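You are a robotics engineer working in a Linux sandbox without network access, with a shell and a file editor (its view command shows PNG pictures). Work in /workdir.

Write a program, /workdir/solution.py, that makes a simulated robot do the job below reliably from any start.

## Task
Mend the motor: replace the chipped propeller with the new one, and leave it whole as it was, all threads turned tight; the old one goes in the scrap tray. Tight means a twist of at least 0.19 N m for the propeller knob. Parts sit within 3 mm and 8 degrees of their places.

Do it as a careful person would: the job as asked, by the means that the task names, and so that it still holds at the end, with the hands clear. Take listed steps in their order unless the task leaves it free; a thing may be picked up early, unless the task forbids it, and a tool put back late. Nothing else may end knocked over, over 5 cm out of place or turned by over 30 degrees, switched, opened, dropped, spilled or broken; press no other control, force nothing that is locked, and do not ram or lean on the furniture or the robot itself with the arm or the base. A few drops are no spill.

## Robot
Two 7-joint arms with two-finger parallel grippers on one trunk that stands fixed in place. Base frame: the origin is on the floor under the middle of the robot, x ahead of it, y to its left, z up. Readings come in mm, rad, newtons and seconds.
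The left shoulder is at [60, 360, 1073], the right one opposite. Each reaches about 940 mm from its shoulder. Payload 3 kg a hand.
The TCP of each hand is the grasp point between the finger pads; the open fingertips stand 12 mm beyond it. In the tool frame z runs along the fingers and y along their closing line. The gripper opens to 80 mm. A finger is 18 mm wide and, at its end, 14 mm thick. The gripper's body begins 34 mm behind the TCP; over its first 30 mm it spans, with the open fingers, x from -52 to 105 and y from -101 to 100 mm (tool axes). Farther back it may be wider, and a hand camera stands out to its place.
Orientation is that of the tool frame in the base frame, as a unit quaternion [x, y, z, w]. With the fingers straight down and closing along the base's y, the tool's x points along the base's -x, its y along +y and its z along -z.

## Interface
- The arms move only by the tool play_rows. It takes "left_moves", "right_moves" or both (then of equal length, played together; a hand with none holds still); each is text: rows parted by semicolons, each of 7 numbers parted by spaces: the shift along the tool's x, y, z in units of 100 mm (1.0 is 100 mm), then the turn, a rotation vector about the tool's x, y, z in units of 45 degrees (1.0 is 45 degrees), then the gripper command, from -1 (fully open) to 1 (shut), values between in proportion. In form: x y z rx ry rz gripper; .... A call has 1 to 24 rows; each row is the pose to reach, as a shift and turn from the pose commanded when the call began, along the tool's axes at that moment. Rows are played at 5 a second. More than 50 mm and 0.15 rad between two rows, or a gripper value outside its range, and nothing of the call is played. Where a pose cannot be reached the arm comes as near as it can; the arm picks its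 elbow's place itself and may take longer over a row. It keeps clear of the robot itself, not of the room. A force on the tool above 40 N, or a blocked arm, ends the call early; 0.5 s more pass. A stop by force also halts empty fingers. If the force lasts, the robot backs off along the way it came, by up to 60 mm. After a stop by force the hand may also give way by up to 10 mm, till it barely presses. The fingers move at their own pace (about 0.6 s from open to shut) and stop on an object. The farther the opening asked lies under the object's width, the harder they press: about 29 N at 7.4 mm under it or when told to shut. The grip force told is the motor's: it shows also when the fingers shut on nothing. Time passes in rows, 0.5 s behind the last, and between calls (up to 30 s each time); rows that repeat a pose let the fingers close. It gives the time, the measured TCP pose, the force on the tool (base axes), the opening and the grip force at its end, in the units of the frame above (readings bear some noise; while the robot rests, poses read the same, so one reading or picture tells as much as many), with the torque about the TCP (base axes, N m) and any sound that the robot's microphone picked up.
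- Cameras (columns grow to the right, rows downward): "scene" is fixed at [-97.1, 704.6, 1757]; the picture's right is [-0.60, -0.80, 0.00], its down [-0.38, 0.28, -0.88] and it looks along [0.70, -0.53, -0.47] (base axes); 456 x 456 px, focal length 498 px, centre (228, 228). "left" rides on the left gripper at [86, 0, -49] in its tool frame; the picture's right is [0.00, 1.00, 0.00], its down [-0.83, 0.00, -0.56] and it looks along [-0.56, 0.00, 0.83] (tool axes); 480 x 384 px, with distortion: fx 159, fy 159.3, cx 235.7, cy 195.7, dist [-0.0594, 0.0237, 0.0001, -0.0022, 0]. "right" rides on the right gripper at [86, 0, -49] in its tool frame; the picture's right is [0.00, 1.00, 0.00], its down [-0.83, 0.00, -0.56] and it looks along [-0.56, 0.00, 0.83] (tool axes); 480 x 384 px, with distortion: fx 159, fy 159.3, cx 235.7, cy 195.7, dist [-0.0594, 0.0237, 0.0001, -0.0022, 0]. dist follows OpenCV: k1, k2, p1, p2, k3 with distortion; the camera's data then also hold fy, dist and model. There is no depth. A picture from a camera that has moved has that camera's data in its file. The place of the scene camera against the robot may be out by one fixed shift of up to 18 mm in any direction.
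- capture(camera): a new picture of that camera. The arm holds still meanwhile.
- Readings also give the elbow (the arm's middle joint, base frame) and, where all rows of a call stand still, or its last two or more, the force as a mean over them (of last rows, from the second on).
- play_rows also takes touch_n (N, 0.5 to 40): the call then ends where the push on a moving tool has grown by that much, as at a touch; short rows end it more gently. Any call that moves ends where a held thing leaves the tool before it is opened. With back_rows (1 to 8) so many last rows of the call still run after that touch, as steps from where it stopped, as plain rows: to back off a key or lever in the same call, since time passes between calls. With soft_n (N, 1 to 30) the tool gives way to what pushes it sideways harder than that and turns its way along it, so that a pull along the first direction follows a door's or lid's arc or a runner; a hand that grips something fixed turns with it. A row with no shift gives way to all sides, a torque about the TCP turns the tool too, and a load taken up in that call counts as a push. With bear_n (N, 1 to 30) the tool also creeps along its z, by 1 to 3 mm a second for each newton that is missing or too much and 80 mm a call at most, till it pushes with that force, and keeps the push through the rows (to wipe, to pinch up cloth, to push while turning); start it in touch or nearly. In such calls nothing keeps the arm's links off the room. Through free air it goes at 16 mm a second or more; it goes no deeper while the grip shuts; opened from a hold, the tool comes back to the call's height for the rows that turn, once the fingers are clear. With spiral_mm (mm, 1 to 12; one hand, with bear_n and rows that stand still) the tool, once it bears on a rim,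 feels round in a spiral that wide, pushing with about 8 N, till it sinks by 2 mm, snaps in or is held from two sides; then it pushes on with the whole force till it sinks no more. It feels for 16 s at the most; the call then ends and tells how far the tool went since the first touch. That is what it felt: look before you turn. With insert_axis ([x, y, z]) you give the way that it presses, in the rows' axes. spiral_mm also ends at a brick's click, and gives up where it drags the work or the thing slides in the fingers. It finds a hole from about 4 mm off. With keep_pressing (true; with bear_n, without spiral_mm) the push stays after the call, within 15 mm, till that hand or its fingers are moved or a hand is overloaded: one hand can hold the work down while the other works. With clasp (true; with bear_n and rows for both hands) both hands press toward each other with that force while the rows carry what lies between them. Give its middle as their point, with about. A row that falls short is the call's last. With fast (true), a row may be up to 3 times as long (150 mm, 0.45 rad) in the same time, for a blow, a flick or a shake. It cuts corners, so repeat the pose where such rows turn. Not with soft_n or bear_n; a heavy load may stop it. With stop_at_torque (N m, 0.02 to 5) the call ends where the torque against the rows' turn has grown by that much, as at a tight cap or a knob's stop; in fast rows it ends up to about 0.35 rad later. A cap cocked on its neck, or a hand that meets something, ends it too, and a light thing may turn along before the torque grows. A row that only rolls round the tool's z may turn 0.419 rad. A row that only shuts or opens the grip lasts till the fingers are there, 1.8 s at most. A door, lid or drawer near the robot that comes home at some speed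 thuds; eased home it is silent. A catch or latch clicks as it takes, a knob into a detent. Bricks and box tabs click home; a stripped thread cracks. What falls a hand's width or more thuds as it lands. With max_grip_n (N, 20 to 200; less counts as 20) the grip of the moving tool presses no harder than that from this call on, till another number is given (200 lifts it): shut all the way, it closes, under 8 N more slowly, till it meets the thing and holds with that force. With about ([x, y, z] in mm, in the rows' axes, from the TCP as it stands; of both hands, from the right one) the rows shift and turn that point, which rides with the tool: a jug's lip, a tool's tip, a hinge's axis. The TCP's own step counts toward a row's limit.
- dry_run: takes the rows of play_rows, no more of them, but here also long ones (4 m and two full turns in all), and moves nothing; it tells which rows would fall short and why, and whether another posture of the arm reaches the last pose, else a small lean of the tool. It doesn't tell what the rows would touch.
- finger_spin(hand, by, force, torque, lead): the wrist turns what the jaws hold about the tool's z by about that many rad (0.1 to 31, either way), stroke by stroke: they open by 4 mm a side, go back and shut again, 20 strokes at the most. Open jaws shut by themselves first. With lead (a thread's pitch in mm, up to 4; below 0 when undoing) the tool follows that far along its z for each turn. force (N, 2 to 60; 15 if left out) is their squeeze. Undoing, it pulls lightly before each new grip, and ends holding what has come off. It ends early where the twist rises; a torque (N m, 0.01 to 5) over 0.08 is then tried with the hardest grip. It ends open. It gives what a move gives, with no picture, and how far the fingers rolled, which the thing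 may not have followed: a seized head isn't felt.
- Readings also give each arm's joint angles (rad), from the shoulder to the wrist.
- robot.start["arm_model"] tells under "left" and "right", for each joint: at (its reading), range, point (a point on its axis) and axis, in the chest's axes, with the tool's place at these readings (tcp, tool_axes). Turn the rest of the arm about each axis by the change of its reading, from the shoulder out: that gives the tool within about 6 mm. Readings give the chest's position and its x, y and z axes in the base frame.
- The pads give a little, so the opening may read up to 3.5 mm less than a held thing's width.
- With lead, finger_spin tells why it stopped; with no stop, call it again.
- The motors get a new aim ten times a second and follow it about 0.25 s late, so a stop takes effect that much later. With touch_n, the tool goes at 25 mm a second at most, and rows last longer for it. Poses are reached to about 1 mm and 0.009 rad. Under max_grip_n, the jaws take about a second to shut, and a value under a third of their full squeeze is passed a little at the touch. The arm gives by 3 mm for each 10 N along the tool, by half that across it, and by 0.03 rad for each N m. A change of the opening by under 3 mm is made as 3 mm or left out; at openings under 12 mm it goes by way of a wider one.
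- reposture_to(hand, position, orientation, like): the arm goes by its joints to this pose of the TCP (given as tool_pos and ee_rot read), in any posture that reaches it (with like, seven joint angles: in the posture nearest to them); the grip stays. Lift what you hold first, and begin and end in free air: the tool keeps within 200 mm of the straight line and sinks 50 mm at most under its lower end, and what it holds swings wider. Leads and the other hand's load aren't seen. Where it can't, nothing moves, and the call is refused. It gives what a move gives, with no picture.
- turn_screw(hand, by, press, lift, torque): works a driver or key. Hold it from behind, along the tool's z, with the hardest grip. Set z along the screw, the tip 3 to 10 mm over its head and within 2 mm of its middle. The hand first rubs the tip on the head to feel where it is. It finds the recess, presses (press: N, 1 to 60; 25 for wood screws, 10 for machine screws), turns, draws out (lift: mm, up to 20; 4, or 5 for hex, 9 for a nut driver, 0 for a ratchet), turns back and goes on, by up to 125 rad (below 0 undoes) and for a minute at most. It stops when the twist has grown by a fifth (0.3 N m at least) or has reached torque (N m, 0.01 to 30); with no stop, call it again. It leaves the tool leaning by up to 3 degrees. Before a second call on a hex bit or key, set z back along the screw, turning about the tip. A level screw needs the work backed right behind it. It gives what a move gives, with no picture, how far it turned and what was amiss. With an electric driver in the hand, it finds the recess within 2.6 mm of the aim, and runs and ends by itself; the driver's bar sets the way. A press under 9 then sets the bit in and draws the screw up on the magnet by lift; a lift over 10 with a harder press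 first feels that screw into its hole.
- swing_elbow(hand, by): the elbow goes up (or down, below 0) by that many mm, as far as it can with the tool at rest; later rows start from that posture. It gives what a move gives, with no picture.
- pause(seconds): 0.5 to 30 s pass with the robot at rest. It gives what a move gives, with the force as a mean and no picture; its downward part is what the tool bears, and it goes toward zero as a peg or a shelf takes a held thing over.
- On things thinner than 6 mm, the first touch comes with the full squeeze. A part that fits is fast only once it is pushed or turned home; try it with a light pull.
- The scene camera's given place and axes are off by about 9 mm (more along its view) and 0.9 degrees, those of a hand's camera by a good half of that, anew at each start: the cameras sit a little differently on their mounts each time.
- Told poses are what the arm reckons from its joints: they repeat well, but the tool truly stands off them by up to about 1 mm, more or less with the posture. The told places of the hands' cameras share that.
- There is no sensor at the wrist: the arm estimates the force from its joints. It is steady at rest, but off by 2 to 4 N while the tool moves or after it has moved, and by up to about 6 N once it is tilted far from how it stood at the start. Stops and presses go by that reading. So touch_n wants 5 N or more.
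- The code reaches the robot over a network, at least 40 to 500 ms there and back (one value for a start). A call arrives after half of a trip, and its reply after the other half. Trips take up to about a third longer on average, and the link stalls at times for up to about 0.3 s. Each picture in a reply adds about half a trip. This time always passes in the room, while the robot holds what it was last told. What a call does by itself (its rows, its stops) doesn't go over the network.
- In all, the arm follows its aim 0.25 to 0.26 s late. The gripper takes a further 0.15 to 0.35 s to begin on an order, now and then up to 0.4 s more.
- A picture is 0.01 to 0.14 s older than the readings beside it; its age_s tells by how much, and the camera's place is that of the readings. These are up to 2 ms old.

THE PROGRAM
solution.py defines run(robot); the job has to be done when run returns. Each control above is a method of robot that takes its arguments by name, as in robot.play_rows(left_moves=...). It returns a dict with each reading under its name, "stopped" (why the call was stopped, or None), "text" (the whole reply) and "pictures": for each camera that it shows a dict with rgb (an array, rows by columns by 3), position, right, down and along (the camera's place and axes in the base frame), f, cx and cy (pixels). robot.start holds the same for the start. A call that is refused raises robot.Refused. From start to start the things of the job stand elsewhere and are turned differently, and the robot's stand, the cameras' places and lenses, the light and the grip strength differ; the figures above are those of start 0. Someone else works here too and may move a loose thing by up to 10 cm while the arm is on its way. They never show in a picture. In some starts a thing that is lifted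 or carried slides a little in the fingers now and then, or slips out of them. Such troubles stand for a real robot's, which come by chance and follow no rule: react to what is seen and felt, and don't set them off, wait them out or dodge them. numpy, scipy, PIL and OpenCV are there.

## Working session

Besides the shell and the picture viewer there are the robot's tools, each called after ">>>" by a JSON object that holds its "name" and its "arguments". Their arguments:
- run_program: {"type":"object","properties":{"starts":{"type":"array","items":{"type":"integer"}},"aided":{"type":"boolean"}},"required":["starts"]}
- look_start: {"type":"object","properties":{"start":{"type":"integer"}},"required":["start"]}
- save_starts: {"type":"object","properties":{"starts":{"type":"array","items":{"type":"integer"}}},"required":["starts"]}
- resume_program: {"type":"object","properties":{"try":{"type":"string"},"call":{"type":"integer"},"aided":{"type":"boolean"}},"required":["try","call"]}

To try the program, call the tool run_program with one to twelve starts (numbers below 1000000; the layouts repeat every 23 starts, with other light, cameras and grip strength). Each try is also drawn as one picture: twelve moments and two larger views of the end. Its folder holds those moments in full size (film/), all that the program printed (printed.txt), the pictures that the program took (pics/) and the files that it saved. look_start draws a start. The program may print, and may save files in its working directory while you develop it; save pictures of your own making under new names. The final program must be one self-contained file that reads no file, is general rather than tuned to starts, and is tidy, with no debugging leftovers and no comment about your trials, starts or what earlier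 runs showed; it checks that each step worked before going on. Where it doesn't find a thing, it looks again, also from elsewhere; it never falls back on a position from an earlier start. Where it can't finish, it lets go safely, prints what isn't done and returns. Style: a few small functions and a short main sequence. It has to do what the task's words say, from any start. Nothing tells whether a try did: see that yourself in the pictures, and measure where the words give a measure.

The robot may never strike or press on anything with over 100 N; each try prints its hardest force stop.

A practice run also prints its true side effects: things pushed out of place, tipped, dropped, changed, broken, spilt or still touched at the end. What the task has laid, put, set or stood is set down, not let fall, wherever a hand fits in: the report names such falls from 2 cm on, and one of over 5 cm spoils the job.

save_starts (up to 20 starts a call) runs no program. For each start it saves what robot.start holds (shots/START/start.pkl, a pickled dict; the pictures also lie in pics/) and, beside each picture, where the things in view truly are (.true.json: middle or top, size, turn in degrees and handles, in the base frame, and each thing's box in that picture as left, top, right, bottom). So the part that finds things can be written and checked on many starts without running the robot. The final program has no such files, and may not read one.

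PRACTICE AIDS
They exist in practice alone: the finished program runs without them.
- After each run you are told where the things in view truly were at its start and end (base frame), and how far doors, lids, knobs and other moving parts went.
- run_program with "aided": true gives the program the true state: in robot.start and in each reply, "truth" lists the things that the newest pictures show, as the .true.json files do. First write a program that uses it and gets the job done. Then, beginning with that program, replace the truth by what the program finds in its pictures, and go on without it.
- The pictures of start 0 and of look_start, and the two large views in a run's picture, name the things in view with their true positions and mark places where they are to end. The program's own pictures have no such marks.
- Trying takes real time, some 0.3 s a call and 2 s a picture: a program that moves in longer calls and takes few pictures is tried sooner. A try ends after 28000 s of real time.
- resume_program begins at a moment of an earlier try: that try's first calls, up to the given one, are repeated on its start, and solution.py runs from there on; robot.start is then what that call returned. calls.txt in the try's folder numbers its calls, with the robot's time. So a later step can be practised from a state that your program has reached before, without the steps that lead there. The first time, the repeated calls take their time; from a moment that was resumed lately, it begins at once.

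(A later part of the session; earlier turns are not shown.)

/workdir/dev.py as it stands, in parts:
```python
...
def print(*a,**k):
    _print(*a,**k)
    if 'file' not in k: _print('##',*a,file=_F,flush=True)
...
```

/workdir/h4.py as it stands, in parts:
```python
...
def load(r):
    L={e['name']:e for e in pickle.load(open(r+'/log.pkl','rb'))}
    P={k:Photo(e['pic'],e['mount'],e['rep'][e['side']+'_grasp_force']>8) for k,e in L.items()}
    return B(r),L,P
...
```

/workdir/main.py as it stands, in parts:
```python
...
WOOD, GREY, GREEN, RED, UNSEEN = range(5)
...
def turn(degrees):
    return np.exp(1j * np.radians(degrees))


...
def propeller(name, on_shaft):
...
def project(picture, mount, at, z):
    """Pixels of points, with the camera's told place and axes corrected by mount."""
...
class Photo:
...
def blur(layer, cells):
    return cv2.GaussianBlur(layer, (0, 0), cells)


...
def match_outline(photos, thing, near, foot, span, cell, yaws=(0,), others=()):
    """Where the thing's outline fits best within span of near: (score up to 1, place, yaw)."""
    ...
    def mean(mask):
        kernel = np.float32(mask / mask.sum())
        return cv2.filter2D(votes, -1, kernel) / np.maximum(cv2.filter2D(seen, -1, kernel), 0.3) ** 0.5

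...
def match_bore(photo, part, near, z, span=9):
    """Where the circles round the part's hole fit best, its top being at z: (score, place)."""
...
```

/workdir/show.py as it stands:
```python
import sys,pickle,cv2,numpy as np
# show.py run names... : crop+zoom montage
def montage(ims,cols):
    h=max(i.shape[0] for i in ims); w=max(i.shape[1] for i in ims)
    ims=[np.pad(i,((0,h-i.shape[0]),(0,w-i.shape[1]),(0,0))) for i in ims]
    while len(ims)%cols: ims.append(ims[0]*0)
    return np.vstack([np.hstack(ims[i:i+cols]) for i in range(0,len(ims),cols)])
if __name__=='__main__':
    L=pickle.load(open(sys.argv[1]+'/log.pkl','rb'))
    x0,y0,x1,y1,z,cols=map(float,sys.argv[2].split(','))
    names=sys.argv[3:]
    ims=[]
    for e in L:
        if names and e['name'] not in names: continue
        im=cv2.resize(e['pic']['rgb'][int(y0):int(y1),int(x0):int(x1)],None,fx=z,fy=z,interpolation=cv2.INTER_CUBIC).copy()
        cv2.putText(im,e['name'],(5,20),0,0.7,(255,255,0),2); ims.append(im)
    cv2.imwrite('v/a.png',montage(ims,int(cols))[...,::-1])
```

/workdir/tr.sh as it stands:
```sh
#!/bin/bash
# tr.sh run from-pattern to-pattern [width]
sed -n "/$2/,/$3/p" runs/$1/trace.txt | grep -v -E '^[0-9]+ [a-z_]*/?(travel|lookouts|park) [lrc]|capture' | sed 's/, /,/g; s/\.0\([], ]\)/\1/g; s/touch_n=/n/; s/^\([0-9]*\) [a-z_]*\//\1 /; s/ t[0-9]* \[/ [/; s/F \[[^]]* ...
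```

```bash
cd /workdir && cat runs/014_start6/printed.txt | tail -30; tail -5 runs/014_start6/calls.txt | cut -c1-300; cat h7.py; cat sh2.py; nproc; free -g
```

```text
Done: find the motor.
Trying again: the knob slipped out of the fingers.
Done: take the knob off.
Done: take the washer off.
Done: scrap the chipped propeller.
Done: fit the new propeller.
Done: put the washer back.
Trying again: the knob hasn't taken the thread.
Done: put the knob back.
Done: tighten the knob.
264 827.0 s play_rows
265 828.6 s play_rows
266 830.1 s play_rows
267 830.9 s play_rows
268 835.9 s play_rows
# carve the new propeller's blade from close views: for each (u,v) the height that all views agree is grey
import glob,pickle
from main import *
from show import montage
local=grid(106,1)[:,60:153]; zs=np.arange(0,41,1.); acc=np.zeros((len(zs),)+local.shape); n=acc.copy(); V=[]
for r in sorted(glob.glob('runs/01[34]_start*')):
    for e in pickle.load(open(r+'/log.pkl','rb')):
        T={t['name']:t for t in e['truth']}; t=T.get('new propeller')
        if not t or t['centre'][2]!=760 or t['tilt']>0 or e['rep'][e['side']+'_grasp_force']>8: continue
        if np.linalg.norm(np.array(t['centre'])-e['pic']['position'])>260: continue
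        ph=Photo(e['pic'],e['mount'],False); V.append((r,e['name'],e['who'],ph,complex(*t['centre'][:2]),t['yaw']))
        for s in (1,-1):
            for i,z in enumerate(zs):
                c=ph.plan(ph.colours,V[-1][4]+s*local*turn(t['yaw']),740+z); acc[i]+=c==GREY; n[i]+=c!=UNSEEN
print(len(V)); pickle.dump(V,open('v/propviews.pkl','wb'))
f=acc/np.maximum(n,1)
ims=[cv2.resize(np.uint8(255*f[::-1,106+u,:]**3),None,fx=3,fy=3,interpolation=0) for u in (35,45,55,65,75,85,92,98)]
top=cv2.resize(np.uint8(255*f.max(0).T[::-1]**3),None,fx=3,fy=3,interpolation=0)
cv2.imwrite('v/b.png',montage([montage([np.dstack([i]*3) for i in ims],2),np.dstack([top]*3)],2))
# sh2.py x0,y0,x1,y1,zoom,cols run:name ...
import sys,pickle,cv2,glob,numpy as np
from show import montage
x0,y0,x1,y1,z,cols=map(float,sys.argv[1].split(',')); ims=[]; C={}
for a in sys.argv[2:]:
    r,n=a.split(':'); r=r.replace('_','_start')
    if r not in C: C[r]=pickle.load(open(f'runs/{r}/log.pkl','rb'))
    for k in n.split(','):
        e=min(C[r],key=lambda e:abs(int(e['name'])-int(k)))
        im=cv2.resize(e['pic']['rgb'][int(y0):int(y1),int(x0):int(x1)],None,fx=z,fy=z,interpolation=cv2.INTER_CUBIC).copy()
        cv2.putText(im,r.replace('start','')+':'+e['name'],(5,16),0,0.55,(255,255,0),2); ims.append(im)
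cv2.imwrite('v/a.png',montage(ims,int(cols))[...,::-1])
2
               total        used        free      shared  buff/cache   available
Mem:               3           0           3           0           0           3
Swap:              0           0           0
```

```bash
cd /workdir && for s in 9 17 19; do echo "=== $s"; ./tr.sh 014_start$s 'Done: scrap' 'Done: fit' 200 | tail -19; done
```

```text
=== 9
179 take l [689.7,90,998.2] y-84.7 Fz2.2 Tz 0.12 w 54 35   
180 take l [690,89.4,1076.5] y-84.7 Fz-3.3 Tz -0.11 w 54 34.6   T[690,89,1062] y-84 t1
182 onto_shaft l [688.8,89.6,1072.2] y-84.7 Fz-0.8 Tz -0.01 w 54 35   T[689,89,1057] y-84 t1
  > see_load bore 0.73 offset (0.2,0.4) T[689,89,1057] y-84 t1
184 onto_shaft l [689.1,89.5,1069.3] y-84.7 Fz-0.8 Tz 0.11 w 54 35.3   T[689,89,1055] y-84 t1
185 onto_shaft l [689.5,89.6,1047.6] y-84.7 Fz-1.8 Tz 0.16 w 54 34.8 n7 ['touch'] T[690,89,1033] y-84 t1
186 onto_shaft l [689.8,89.5,1043.5] y-84.7 Fz2.8 Tz 0.21 w 54 35.1 n7 ['touch'] T[690,89,1029] y-84 t0
187 onto_shaft l [689.6,89.4,1043.4] y-84.7 Fz3.3 Tz 0.18 w 54 34.8 n7 ['touch'] T[690,89,1029] y-84 t1
188 onto_shaft l [689.5,89.7,998.4] y-85.1 Fz1.9 Tz 0.05 w 54 34.9 bear_n=28 spiral_mm=4 ['went: [-0.2,0.4,-45.2]',': it sank and bears again,or is held from two sides'] T[690,90,984] y-85 t1
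189 fit_propeller l [689.9,89.6,998.2] y-85.1 Fz0.4 Tz 0.09 w 54 34.7 n30 ['touch'] T[690,90,983] y-85 t1
190 fit_propeller l [689.9,90.1,997] y-85.1 Fz1.1 Tz 0.2 w 70 0   
191 fit_propeller l [690,90,1039] y-85.1 Fz-1.3 Tz -0.02 w 70 0.2   
192 probe l [690.3,89.8,1039.7] y-85.1 Fz-1.7 Tz -0.03 w 70 0.1   
193 probe l [690.3,89.7,1039.8] y-85.1 Fz-1.5 Tz -0.04 w 17.5 0.1   
194 probe l [690.4,89.8,1015.6] y-85.1 Fz0.9 Tz 0.02 w 17.4 0 n28 ['touch'] 
195 probe l [691,89.5,1015.5] y-85.1 Fz1.9 Tz 0.01 w 17.6 0.9 n28 ['touch'] 
196 probe l [690.1,89.8,1056.9] y-85.1 Fz-1.4 Tz -0.08 w 17.5 0.1   
  > probe new propeller proud 0.6
## Done: fit the new propeller.
=== 17
119 onto_shaft l [700.6,113.3,1069] y-113.4 Fz-0.5 Tz 0.2 w 54.6 26.4   T[701,113,1054] y94 t0
120 onto_shaft l [701.5,114.4,1068.6] y-113.4 Fz-2.1 Tz 0.18 w 54.6 26.7   T[701,114,1053] y94 t0
121 onto_shaft l [700.6,115.1,1069.1] y-113.3 Fz-1.8 Tz 0.14 w 54.6 26.7   T[700,115,1054] y94 t0
122 onto_shaft l [700.6,114.3,1044.1] y-113.4 Fz-4.7 Tz 0.27 w 54.6 27.1 n7 ['touch'] T[700,114,1029] y94 t0
123 onto_shaft l [700.7,114.4,1041.7] y-113.4 Fz-4.6 Tz 0.35 w 54.6 26.8 n7 ['touch'] T[701,114,1026] y94 t0
124 onto_shaft l [700.9,114.3,1041.7] y-112.8 Fz0 Tz 0.34 w 54.6 26.4 n7 ['touch'] T[701,114,1026] y95 t0
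125 onto_shaft l [700.6,114.3,998.3] y-113.8 Fz-0.3 Tz 0.29 w 54.4 26.1 bear_n=28 spiral_mm=4 ['went: [-0.4,0,-43.2]',': it sank and bears again,or is held from two sides'] T[700,114,983] y94 t0
126 fit_propeller l [700.7,114,994.8] y-114.1 Fz-3.8 Tz 0.13 w 54.2 25.7 n30 ['touch'] T[701,114,983] y96 t0
127 fit_propeller l [700.8,114,994.7] y-114.1 Fz22.2 Tz 0.01 w 54.2 26 n30  T[701,114,983] y96 t0
128 fit_propeller l [700.8,114,994.8] y-114.1 Fz1.5 Tz 0.29 w 70.2 0   
129 fit_propeller l [700.4,114.2,1020.8] y-113.7 Fz-0.6 Tz 0.09 w 70.2 0   
130 fit_propeller l [701.6,114.2,1034.3] y-114.1 Fz-1.8 Tz 0 w 70.2 0.2   
131 probe l [700.8,113.4,1034.2] y-114.1 Fz-1.6 Tz 0 w 70.2 0   
132 probe l [700.8,113.5,1034.3] y-114.1 Fz-1.6 Tz 0 w 17.3 0   
133 probe l [701.2,113.9,1015.5] y-114.1 Fz3 Tz 0.06 w 17.3 0.1 n28 ['touch'] 
134 probe l [701.3,113.7,1015.5] y-114.1 Fz2.2 Tz -0.05 w 17.1 0.1 n28 ['touch'] 
135 probe l [700.3,113.8,1056.1] y-114.1 Fz-0.7 Tz -0.13 w 17.3 0   
  > probe new propeller proud 0.6
## Done: fit the new propeller.
=== 19
155 onto_shaft r [749.6,-174.5,1072.1] y95.6 Fz-0.5 Tz 0.22 w 55.7 36.9   T[750,-176,1056] y84 t0
  > see_load bore 0.79 offset (-2.4,0.0) T[750,-176,1055] y84 t0
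157 onto_shaft r [750,-172.4,1068.9] y95.6 Fz0.3 Tz 0.21 w 55.7 37.2   T[750,-174,1053] y84 t0
158 onto_shaft r [749.1,-171.8,1068.8] y95.6 Fz-0.2 Tz 0.04 w 55.7 36.8   T[749,-173,1052] y84 t0
159 onto_shaft r [749.5,-171.7,1069.5] y96.2 Fz0.1 Tz 0.05 w 55.7 37   T[749,-173,1053] y84 t0
160 onto_shaft r [749,-172.7,1044.8] y96.2 Fz1.5 Tz 0.22 w 55.7 37.2 n7 ['touch'] T[749,-174,1028] y84 t2
161 onto_shaft r [749,-172.6,1044.5] y96.2 Fz0.2 Tz 0.15 w 55.7 36.6 n7 ['touch'] T[749,-174,1028] y84 t3
162 onto_shaft r [749.3,-174.1,999.6] y96.2 Fz1.6 Tz 0.22 w 55.7 36.5 bear_n=28 spiral_mm=4 ['went: [0.2,-1.4,-44.8]',': it sank and bears again,or is held from two sides'] T[749,-175,983] y84 t0
163 fit_propeller r [749.6,-173.8,997.3] y96 Fz-1.2 Tz 0.01 w 55.7 36.2 n30 ['touch'] T[750,-175,983] y85 t0
164 fit_propeller r [749.8,-173.9,997.2] y96 Fz0.8 Tz 0.1 w 55.7 37 n30 ['touch'] T[750,-175,983] y85 t0
165 fit_propeller r [749.5,-175,996.5] y96 Fz1.6 Tz 0.03 w 69.4 0.1   
166 fit_propeller r [749.9,-175.2,1038] y96 Fz-0.4 Tz 0.06 w 69.4 0.2   
167 probe r [749.9,-173.6,1037.6] y96 Fz-0.1 Tz 0.02 w 69.4 0   
168 probe r [749.9,-173.7,1037.6] y96 Fz0 Tz 0.03 w 16.6 0   
169 probe r [750.1,-174.1,1016] y96 Fz2.4 Tz 0.17 w 16.6 0 n28 ['touch'] 
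170 probe r [750.4,-174.1,1016] y96 Fz5.2 Tz 0.16 w 16.6 0 n28 ['touch'] 
171 probe r [749.6,-174.9,1057.2] y96 Fz0.9 Tz 0.1 w 16.6 0   
  > probe new propeller proud 0.6
## Done: fit the new propeller.
```

```bash
cd /workdir && ./tr.sh 014_start5 'Done: scrap' 'Done: fit' 190 | sed -n '22,60p'; echo; ./tr.sh 014_start4 'Done: put the washer' 'Done: tighten' 190
```

```text
  > see_load bore 0.76 offset (2,0.0) T[693,-112,1057] y-84 t0
149 onto_shaft r [693,-113.9,1068.7] y100.7 Fz0.7 Tz -0.18 w 54.8 29.9  ['head pan,tilt: [-0.241,0.557]'] T[693,-113,1053] y-84 t0
150 onto_shaft r [692.8,-113.7,1069.9] y101.2 Fz0.9 Tz -0.23 w 54.8 30.1  ['head pan,tilt: [-0.241,0.557]'] T[693,-113,1054] y-84 t0
151 onto_shaft r [693.9,-114,1069.2] y101.2 Fz0.9 Tz -0.19 w 54.8 29.8  ['head pan,tilt: [-0.241,0.557]'] T[694,-113,1053] y-84 t0
152 onto_shaft r [693.2,-112.7,1070] y100.7 Fz0.1 Tz -0.26 w 54.8 30  ['head pan,tilt: [-0.241,0.557]'] T[693,-112,1054] y-84 t1
153 onto_shaft r [693.5,-112.6,1035.3] y100.7 Fz-2.9 Tz -0.13 w 54.8 30.4 n7 ['head pan,tilt: [-0.241,0.557]','touch'] T[694,-112,1019] y-84 t0
154 onto_shaft r [693.9,-112.5,1034.5] y100.7 Fz0.9 Tz -0.16 w 54.8 30.1 n7 ['head pan,tilt: [-0.241,0.557]','touch'] T[694,-112,1019] y-84 t0
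155 onto_shaft r [692.9,-112.3,1029.8] y100.6 Fz-0.9 Tz -0.15 w 54.8 30.5 bear_n=28 spiral_mm=4 ['went: [-0.8,0.3,-4.8]','head pan,tilt: [-0.241,0.557]',': it sank and bears again,or is held
156 fit_propeller r [693.8,-112,1003.1] y100.4 Fz0.3 Tz -0.2 w 54.8 30.2 n30 ['head pan,tilt: [-0.241,0.557]','touch'] T[694,-112,988] y-84 t0
157 fit_propeller r [693.7,-112,1002.9] y100.3 Fz2.6 Tz -0.27 w 54.8 29.8 n30 ['head pan,tilt: [-0.241,0.557]','touch'] T[694,-112,988] y-84 t0
158 fit_propeller r [693.8,-112,1003.9] y103.6 Fz4.9 Tz -0.64 w 54.8 30.1 stop_at_torque=0.4 ['head pan,tilt: [-0.241,0.557]'] T[694,-112,989] y-81 t0
159 fit_propeller r [693.8,-112.1,1003.2] y104 Fz3 Tz -0.31 w 54.8 29.9 n30 ['head pan,tilt: [-0.241,0.557]','touch'] T[694,-112,989] y-80 t0
160 fit_propeller r [693.5,-112,1003.2] y98.8 Fz3.1 Tz -0.06 w 54.8 30.3 stop_at_torque=0.4 ['head pan,tilt: [-0.241,0.557]'] T[693,-112,989] y-86 t0
161 fit_propeller r [693.8,-111.8,1000.1] y98.1 Fz-0.3 Tz -0.5 w 54.8 29.9 n30 ['head pan,tilt: [-0.241,0.557]','touch'] T[694,-111,988] y-86 t1
162 fit_propeller r [693.9,-111.9,1000.1] y98.3 Fz1.3 Tz -0.4 w 54.8 29.9 n30 ['head pan,tilt: [-0.241,0.557]','touch'] T[694,-112,988] y-86 t0
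163 fit_propeller r [693.6,-111.9,999.9] y98.9 Fz2.2 Tz -0.21 w 69.9 0.1  ['head pan,tilt: [-0.241,0.557]'] 
164 fit_propeller r [693.3,-111.9,1040.4] y98.9 Fz2.8 Tz -0.24 w 69.9 0.1  ['head pan,tilt: [-0.241,0.557]'] 
165 probe r [692.2,-111.7,1039.7] y98.9 Fz1.7 Tz -0.26 w 69.9 0  ['head pan,tilt: [-0.241,0.557]'] 
166 probe r [692.2,-111.7,1039.8] y98.9 Fz1.6 Tz -0.26 w 16.5 0  ['head pan,tilt: [-0.241,0.557]'] 
167 probe r [692.8,-110.8,1020.3] y98.8 Fz6.4 Tz -0.24 w 16.7 0.2 n28 ['head pan,tilt: [-0.241,0.557]','touch'] 
168 probe r [692.7,-111.2,1020.2] y99.1 Fz7.5 Tz -0.32 w 16.5 0.1 n28 ['head pan,tilt: [-0.241,0.557]','touch'] 
169 probe r [692.4,-111.5,1056.9] y99.1 Fz0.9 Tz -0.21 w 16.5 0  ['head pan,tilt: [-0.241,0.557]'] 
  > probe new propeller proud 4.8
## Trying again: the new propeller isn't on its seat.
170 recover r [692.2,-111.3,1056.7] y99.1 Fz0.9 Tz -0.19 w 71.3 0  ['head pan,tilt: [-0.241,0.557]'] 
171 recover r [692.6,-111.3,1080.6] y99.1 Fz2.6 Tz -0.13 w 71.3 0.1  ['head pan,tilt: [-0.241,0.557]'] 
172 probe r [693.6,-111.5,1080.4] y99.1 Fz3.2 Tz -0.12 w 71.3 0  ['head pan,tilt: [-0.241,0.557]'] 
173 probe r [693.6,-111.6,1080.4] y99.1 Fz3.3 Tz -0.13 w 16.7 0.1  ['head pan,tilt: [-0.241,0.557]'] 
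174 probe r [694.2,-111.3,1020.1] y99.1 Fz2.7 Tz -0.17 w 16.7 0.6 n7 ['head pan,tilt: [-0.241,0.557]','touch'] 
175 probe r [694.1,-111.2,1020.1] y99.1 Fz1.7 Tz -0.15 w 16.7 0.1 n7 ['head pan,tilt: [-0.241,0.557]','touch'] 
176 probe r [693.2,-111.8,1056.8] y99.1 Fz2.5 Tz -0.14 w 16.7 0  ['head pan,tilt: [-0.241,0.557]'] 
  > probe new propeller proud 4.7
178 straddle r [692.4,-111.9,1042.9] y86.4 Fz2.1 Tz -0.08 w 71 0  ['head pan,tilt: [-0.241,0.557]'] 
179 straddle r [692.9,-111.3,1029.1] y86.4 Fz2.2 Tz -0.16 w 71 0.1  ['head pan,tilt: [-0.241,0.557]'] 
180 straddle r [692.7,-111.4,1002.9] y86.4 Fz5.2 Tz -0.13 w 71 0.1 n7 ['head pan,tilt: [-0.241,0.557]'] 
181 take r [693.1,-111.5,1003.1] y86.1 Fz3.8 Tz -0.13 w 55.1 29.7  ['head pan,tilt: [-0.241,0.557]'] 
182 take r [693,-111.7,1076.7] y86.1 Fz0.9 Tz -0.11 w 55.1 30  ['head pan,tilt: [-0.241,0.557]'] T[693,-112,1061] y-87 t1
184 onto_shaft r [693,-111.7,1072.6] y88.9 Fz0.5 Tz -0.01 w 55.1 30  ['head pan,tilt: [-0.241,0.557]'] T[693,-112,1057] y-84 t1
  > see_load bore 0.80 offset (1.6,0.2) T[693,-112,1057] y-84 t1

## Done: put the washer back.
166 straddle l [544.3,227.7,794.3] y-66.3 Fz-1.1 Tz -0.04 w 80 0  ['head pan,tilt: [0.138,0.686]'] 
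  > locate knob True 0.69 bore 0.61 (547.5,229.9) y88 T[549,228,748] y-34 t0
168 straddle l [544.3,227.7,794.3] y-66.3 Fz-1.1 Tz -0.05 w 52.8 0.1  ['head pan,tilt: [0.138,0.686]'] 
169 straddle l [544.2,229.4,779.3] y-61.7 Fz-0.7 Tz 0.04 w 52.8 0.1  ['head pan,tilt: [0.138,0.686]'] 
170 straddle l [545.2,227.8,779.5] y-62.4 Fz-1.2 Tz 0.06 w 52.8 0.1  ['head pan,tilt: [0.138,0.686]'] 
171 straddle l [545.3,228.5,780.5] y-61.8 Fz-1.2 Tz 0.09 w 52.8 0  ['head pan,tilt: [0.138,0.686]'] 
172 straddle l [544.3,228.7,779.1] y-62.3 Fz-0.8 Tz 0.12 w 52.8 0.1  ['head pan,tilt: [0.138,0.686]'] 
173 straddle l [545,228.5,754.5] y-62.3 Fz1.1 Tz 0.07 w 52.8 0.1 n7 ['head pan,tilt: [0.138,0.686]'] 
174 take l [544.2,228.4,754.5] y-62.3 Fz0.3 Tz 0.11 w 35.3 28.4  ['head pan,tilt: [0.138,0.686]'] 
175 take l [543.7,228.5,794.5] y-62.3 Fz-1.8 Tz 0.16 w 35.3 28  ['head pan,tilt: [0.138,0.686]'] T[548,228,788] y-33 t0
179 onto_shaft l [721,86.6,1049.9] y2.7 Fz-0.3 Tz 0.1 w 35.3 28.8  ['head pan,tilt: [0.138,0.686]'] T[723,90,1044] y33 t0
  > see_load bore 0.72 offset (-0.3,2.4) T[723,90,1044] y33 t0
181 onto_shaft l [721.4,84.2,1046.9] y2.7 Fz-0.5 Tz 0.11 w 35.3 28.1  ['head pan,tilt: [0.138,0.686]'] T[723,88,1040] y33 t1
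182 onto_shaft l [720.1,84.1,1047.9] y2.7 Fz-1.5 Tz 0.07 w 35.3 28.2  ['head pan,tilt: [0.138,0.686]'] T[722,88,1041] y33 t0
183 onto_shaft l [721,83.3,1047.1] y2.7 Fz-1.6 Tz 0.01 w 35.3 28.2  ['head pan,tilt: [0.138,0.686]'] T[723,87,1041] y33 t1
184 onto_shaft l [720.6,84,1048.8] y2.9 Fz-2.1 Tz 0.11 w 35.3 27.7  ['head pan,tilt: [0.138,0.686]'] T[723,88,1042] y33 t0
185 onto_shaft l [720.4,83.2,1034.5] y2.9 Fz-0.2 Tz 0.1 w 35.3 28.4 n7 ['head pan,tilt: [0.138,0.686]','touch'] T[722,87,1028] y33 t0
186 onto_shaft l [720.5,83.2,1034.5] y2.9 Fz-0.9 Tz 0.07 w 35.3 28.3 n7 ['head pan,tilt: [0.138,0.686]','touch'] T[722,87,1028] y33 t0
187 onto_shaft l [720.4,83.2,1034.5] y2.9 Fz-0.1 Tz 0.09 w 35.3 28 bear_n=8 spiral_mm=4 ['went: [0,0,0]','head pan,tilt: [0.138,0.686]',': it sank and bears again,or is held from two sides']
188 start_knob l [722.1,88.6,1034.1] y142.4 Fz5.1 Tz 0.13 w 35.3 27.9 bear_n=6 ['head pan,tilt: [0.138,0.686]'] T[717,86,1028] y172 t0
189 start_knob l [722.1,88.5,1034.1] y142.4 Fz-10.9 Tz 0.17 w 35.3 27.5  ['head pan,tilt: [0.138,0.686]'] T[717,86,1028] y172 t0
190 start_knob l [722.1,88.6,1034.1] y142.4 Fz0.6 Tz 0.17 w 35.3 27.7  ['head pan,tilt: [0.138,0.686]'] T[717,86,1028] y172 t0
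191 start_knob l [722.1,88.5,1034.1] y142.4 Fz-1.1 Tz 0.12 w 51.3 0.2  ['head pan,tilt: [0.138,0.686]'] 
192 start_knob l [721.1,87.9,1073.2] y142.3 Fz-1.6 Tz 0.1 w 51.3 0.1  ['head pan,tilt: [0.138,0.686]'] 
## Done: put the knob back.
193 probe l [719.3,85.6,1072.2] y142.4 Fz-1 Tz 0 w 51.3 0  ['head pan,tilt: [0.138,0.686]'] 
194 probe l [719.3,85.6,1072.3] y142.4 Fz-1 Tz 0 w 17.3 0  ['head pan,tilt: [0.138,0.686]'] 
195 probe l [719,85.6,1048.1] y142.4 Fz-0.1 Tz 0.09 w 17.3 0 n7 ['head pan,tilt: [0.138,0.686]','touch'] 
196 probe l [719.2,85.5,1048.1] y142.4 Fz-0.2 Tz 0.08 w 17.5 0.1 n7 ['head pan,tilt: [0.138,0.686]','touch'] 
197 probe l [719.1,85.6,1077.7] y142.4 Fz-0.4 Tz -0.09 w 17.3 0.1  ['head pan,tilt: [0.138,0.686]'] 
  > probe knob proud 5.9
198 see_knob l [719,85.9,1077.8] y142.3 Fz-1.7 Tz 0.06 w 79.4 0  ['head pan,tilt: [0.138,0.686]'] 
  > see_knob yaw 54 T[717,86,1028] y172 t0
201 straddle l [721.4,83.3,1073.8] y-156 Fz-0.3 Tz 0.09 w 52.4 0.1  ['head pan,tilt: [0.138,0.686]'] 
202 straddle l [721.9,83.3,1059.3] y-156 Fz-0.2 Tz 0 w 52.4 0.1  ['head pan,tilt: [0.138,0.686]'] 
203 straddle l [721.6,82.9,1033.4] y-156 Fz0.4 Tz 0.04 w 52.4 0.1 n7 ['head pan,tilt: [0.138,0.686]'] 
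204 tighten_knob l [722.5,88.7,1029.3] y133.4 Fz-1.3 Tz 0.01 w 54.5 0.1 torque=0.35 ['head pan,tilt: [0.138,0.686]','fingers rolled: 16.93','strokes: 6'] T[721,83,1025] y-75 t0
205 tighten_knob l [718.5,84.3,1026.9] y132.6 Fz-1.9 Tz 0.16 w 54.5 0 torque=0.35 ['head pan,tilt: [0.138,0.686]','fingers rolled: 15.708','strokes: 6'] T[719,89,1022] y105 t0
206 tighten_knob l [718.8,87.5,1026.6] y-128 Fz-0.4 Tz 0.09 w 54.5 0.1 torque=0.35 ['head pan,tilt: [0.138,0.686]','fingers rolled: 1.117','strokes: 3','stopped: the twist at the wrist rose 
207 tighten_knob l [718.3,86.9,1060.5] y-128.2 Fz-1.1 Tz 0.04 w 54.5 0.1  ['head pan,tilt: [0.138,0.686]'] 
208 probe l [720.2,85.9,1060.9] y-128.2 Fz-1.1 Tz 0.14 w 54.5 0.1  ['head pan,tilt: [0.138,0.686]'] 
209 probe l [720.1,85.9,1060.8] y-128.2 Fz-1.1 Tz 0.13 w 16.5 0.1  ['head pan,tilt: [0.138,0.686]'] 
210 probe l [720.2,85.6,1042.3] y-128.2 Fz1.5 Tz 0.06 w 16.7 0.1 n7 ['head pan,tilt: [0.138,0.686]','touch'] 
211 probe l [719.9,86.1,1072] y-128.2 Fz-1.4 Tz 0.05 w 16.5 0  ['head pan,tilt: [0.138,0.686]'] 
  > probe knob proud 0.1
212 see_knob l [719.6,85.8,1071.7] y-128 Fz-1.3 Tz 0.02 w 79.6 0  ['head pan,tilt: [0.138,0.686]'] 
  > see_knob yaw 34 T[722,87,1022] y33 t0
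215 straddle l [718.2,87.7,1068.6] y-115.9 Fz-1.8 Tz 0.1 w 52.6 0.1  ['head pan,tilt: [0.138,0.686]'] 
216 straddle l [716.7,87.6,1053.4] y-115.9 Fz-0.2 Tz 0.09 w 52.6 0  ['head pan,tilt: [0.138,0.686]'] 
217 straddle l [717.8,87.3,1054.6] y-115.9 Fz-0.8 Tz 0.09 w 52.6 0  ['head pan,tilt: [0.138,0.686]'] 
218 straddle l [718,87.6,1052.8] y-116.4 Fz-0.2 Tz 0.1 w 52.6 0.2  ['head pan,tilt: [0.138,0.686]'] 
219 straddle l [717.2,87.4,1054.2] y-115.9 Fz-1.3 Tz 0.01 w 52.6 0  ['head pan,tilt: [0.138,0.686]'] 
220 straddle l [716.9,87.4,1027.8] y-115.9 Fz-2 Tz 0.01 w 52.6 0.1 n7 ['head pan,tilt: [0.138,0.686]'] 
221 tighten_knob l [717.7,87.1,1028] y-116 Fz-2.1 Tz 0.04 w 35.3 28.1  ['head pan,tilt: [0.138,0.686]'] 
222 tighten_knob l [717.7,87.2,1028] y-116.7 Fz-1.3 Tz 0.11 w 35.3 28.2 stop_at_torque=0.35 ['head pan,tilt: [0.138,0.686]',': the torque grew by the amount asked'] T[722,87,1022] y33 t0
223 tighten_knob l [717.7,87.2,1028] y-116.7 Fz-1.5 Tz 0.15 w 51.5 0.1  ['head pan,tilt: [0.138,0.686]'] 
224 tighten_knob l [717.1,87.2,1067.4] y-116.7 Fz-0.4 Tz 0.06 w 51.5 0  ['head pan,tilt: [0.138,0.686]'] 
## Done: tighten the knob.
```

```bash
cd /workdir && cp main.py main_v3.py && cat > h8.py <<'E'
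import pickle
from main import *
from scipy.optimize import minimize
V=pickle.load(open('v/propviews.pkl','rb'))
G=[]
new=propeller('n',False)
for r,n,who,ph,at,yaw in V:
    s,b=match_bore(ph,new,at,780,5)
    g=np.float32(ph.colours==GREY)-np.float32(ph.colours==WOOD)
    G.append((r,n,ph,blur(g,1.0),b,yaw,s,at))
def pl(ph,l,a,z):
    return cv2.remap(l,np.float32(project(ph.picture,ph.mount,a,z)),None,cv2.INTER_LINEAR,borderValue=0)
t=turn(np.arange(-125,126,5.))
def score(p,ph,g,at,yaws):
    uc,vc,a,b,sh,z0,k=p
    out=0
    for d,sg in ((-2,1),(2,-1)):
        e=complex(uc,vc)+(a+d)*t.real*(1+1j*sh/10)+1j*(b+d)*t.imag
        z=740+z0+k*np.angle(e)
        for side in (1,-1):
            out=out+sg*pl(ph,g,at+side*e*turn(np.asarray(yaws,float))[:,None],z).mean(1)
    return out/4
def cost(p): return -np.mean([score(p,ph,g,b,[yaw])[0] for r,n,ph,g,b,yaw,s,at in G if s>0.3])
p=np.array([61,-4,40,29,-.7,20,15.])
print(cost(p)); r=minimize(cost,p,method='Powell'); p=r.x; print(r.fun,p.round(2))
for r,n,ph,g,b,yaw,s,at in G:
    ys=yaw+np.arange(-12,12.1,.25); sc=score(p,ph,g,b,ys)
    old=match_outline([ph],new,at,740,8,1.5,yaw+np.arange(-15,16))
    print(r,n,'bore %.2f d%.1f'%(s,abs(b-at)),'dist %.0f'%np.linalg.norm(np.array(ph.picture['position'])-[at.real,at.imag,760]),'new err %.1f (%.2f)'%(ys[sc.argmax()]-yaw,sc.max()),'old err',old[2]-yaw,'%.2f'%old[0])
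E
python3 h8.py
```

```text
-0.44155166
-0.69310886 [63.1  -3.72 36.61 28.13 -1.88 23.64 17.16]
runs/013_start2 107 bore 0.74 d0.4 dist 137 new err -0.2 (0.80) old err 2.0 0.73
runs/013_start3 108 bore 0.78 d0.3 dist 133 new err 0.0 (0.79) old err 2.0 0.75
runs/013_start3 152 bore 0.79 d0.6 dist 136 new err 1.0 (0.65) old err 4.0 0.62
runs/014_start1 125 bore 0.89 d0.4 dist 134 new err -0.2 (0.84) old err 2.0 0.76
runs/014_start1 144 bore 0.85 d1.0 dist 136 new err 0.2 (0.85) old err 3.0 0.75
runs/014_start10 125 bore 0.75 d1.6 dist 135 new err 0.0 (0.80) old err 2.0 0.72
runs/014_start10 128 bore 0.76 d1.6 dist 131 new err 0.0 (0.83) old err 2.0 0.74
runs/014_start10 149 bore 0.89 d0.4 dist 135 new err -0.5 (0.53) old err 2.0 0.58
runs/014_start14 111 bore 0.63 d0.7 dist 134 new err 0.5 (0.59) old err 4.0 0.67
runs/014_start14 119 bore 0.49 d0.6 dist 135 new err 0.2 (0.64) old err 3.0 0.68
runs/014_start15 130 bore 0.70 d0.6 dist 132 new err 0.2 (0.75) old err 2.0 0.71
runs/014_start17 105 bore 0.65 d0.7 dist 134 new err 0.2 (0.75) old err 1.0 0.69
runs/014_start19 108 bore 0.65 d0.6 dist 121 new err -0.2 (0.54) old err 2.0 0.66
runs/014_start19 110 bore 0.57 d1.0 dist 134 new err 0.0 (0.77) old err 2.0 0.77
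runs/014_start19 129 bore 0.81 d1.5 dist 134 new err 0.5 (0.57) old err -3.0 0.56
runs/014_start19 145 bore 0.78 d1.3 dist 136 new err 0.2 (0.61) old err 3.0 0.64
runs/014_start4 104 bore 0.86 d0.3 dist 134 new err 0.2 (0.84) old err 3.0 0.74
runs/014_start5 108 bore 0.73 d1.0 dist 135 new err -0.5 (0.71) old err 2.0 0.77
runs/014_start5 118 bore 0.76 d0.6 dist 133 new err -0.2 (0.80) old err 2.0 0.76
runs/014_start5 138 bore 0.96 d0.6 dist 135 new err 0.0 (0.39) old err -5.0 0.49
runs/014_start6 118 bore 0.82 d0.3 dist 133 new err -0.5 (0.81) old err 2.0 0.74
runs/014_start7 69 bore 0.05 d2.7 dist 211 new err -0.2 (0.05) old err -14.0 0.26
runs/014_start9 146 bore 0.78 d0.2 dist 137 new err -0.5 (0.65) old err 0.0 0.68
```

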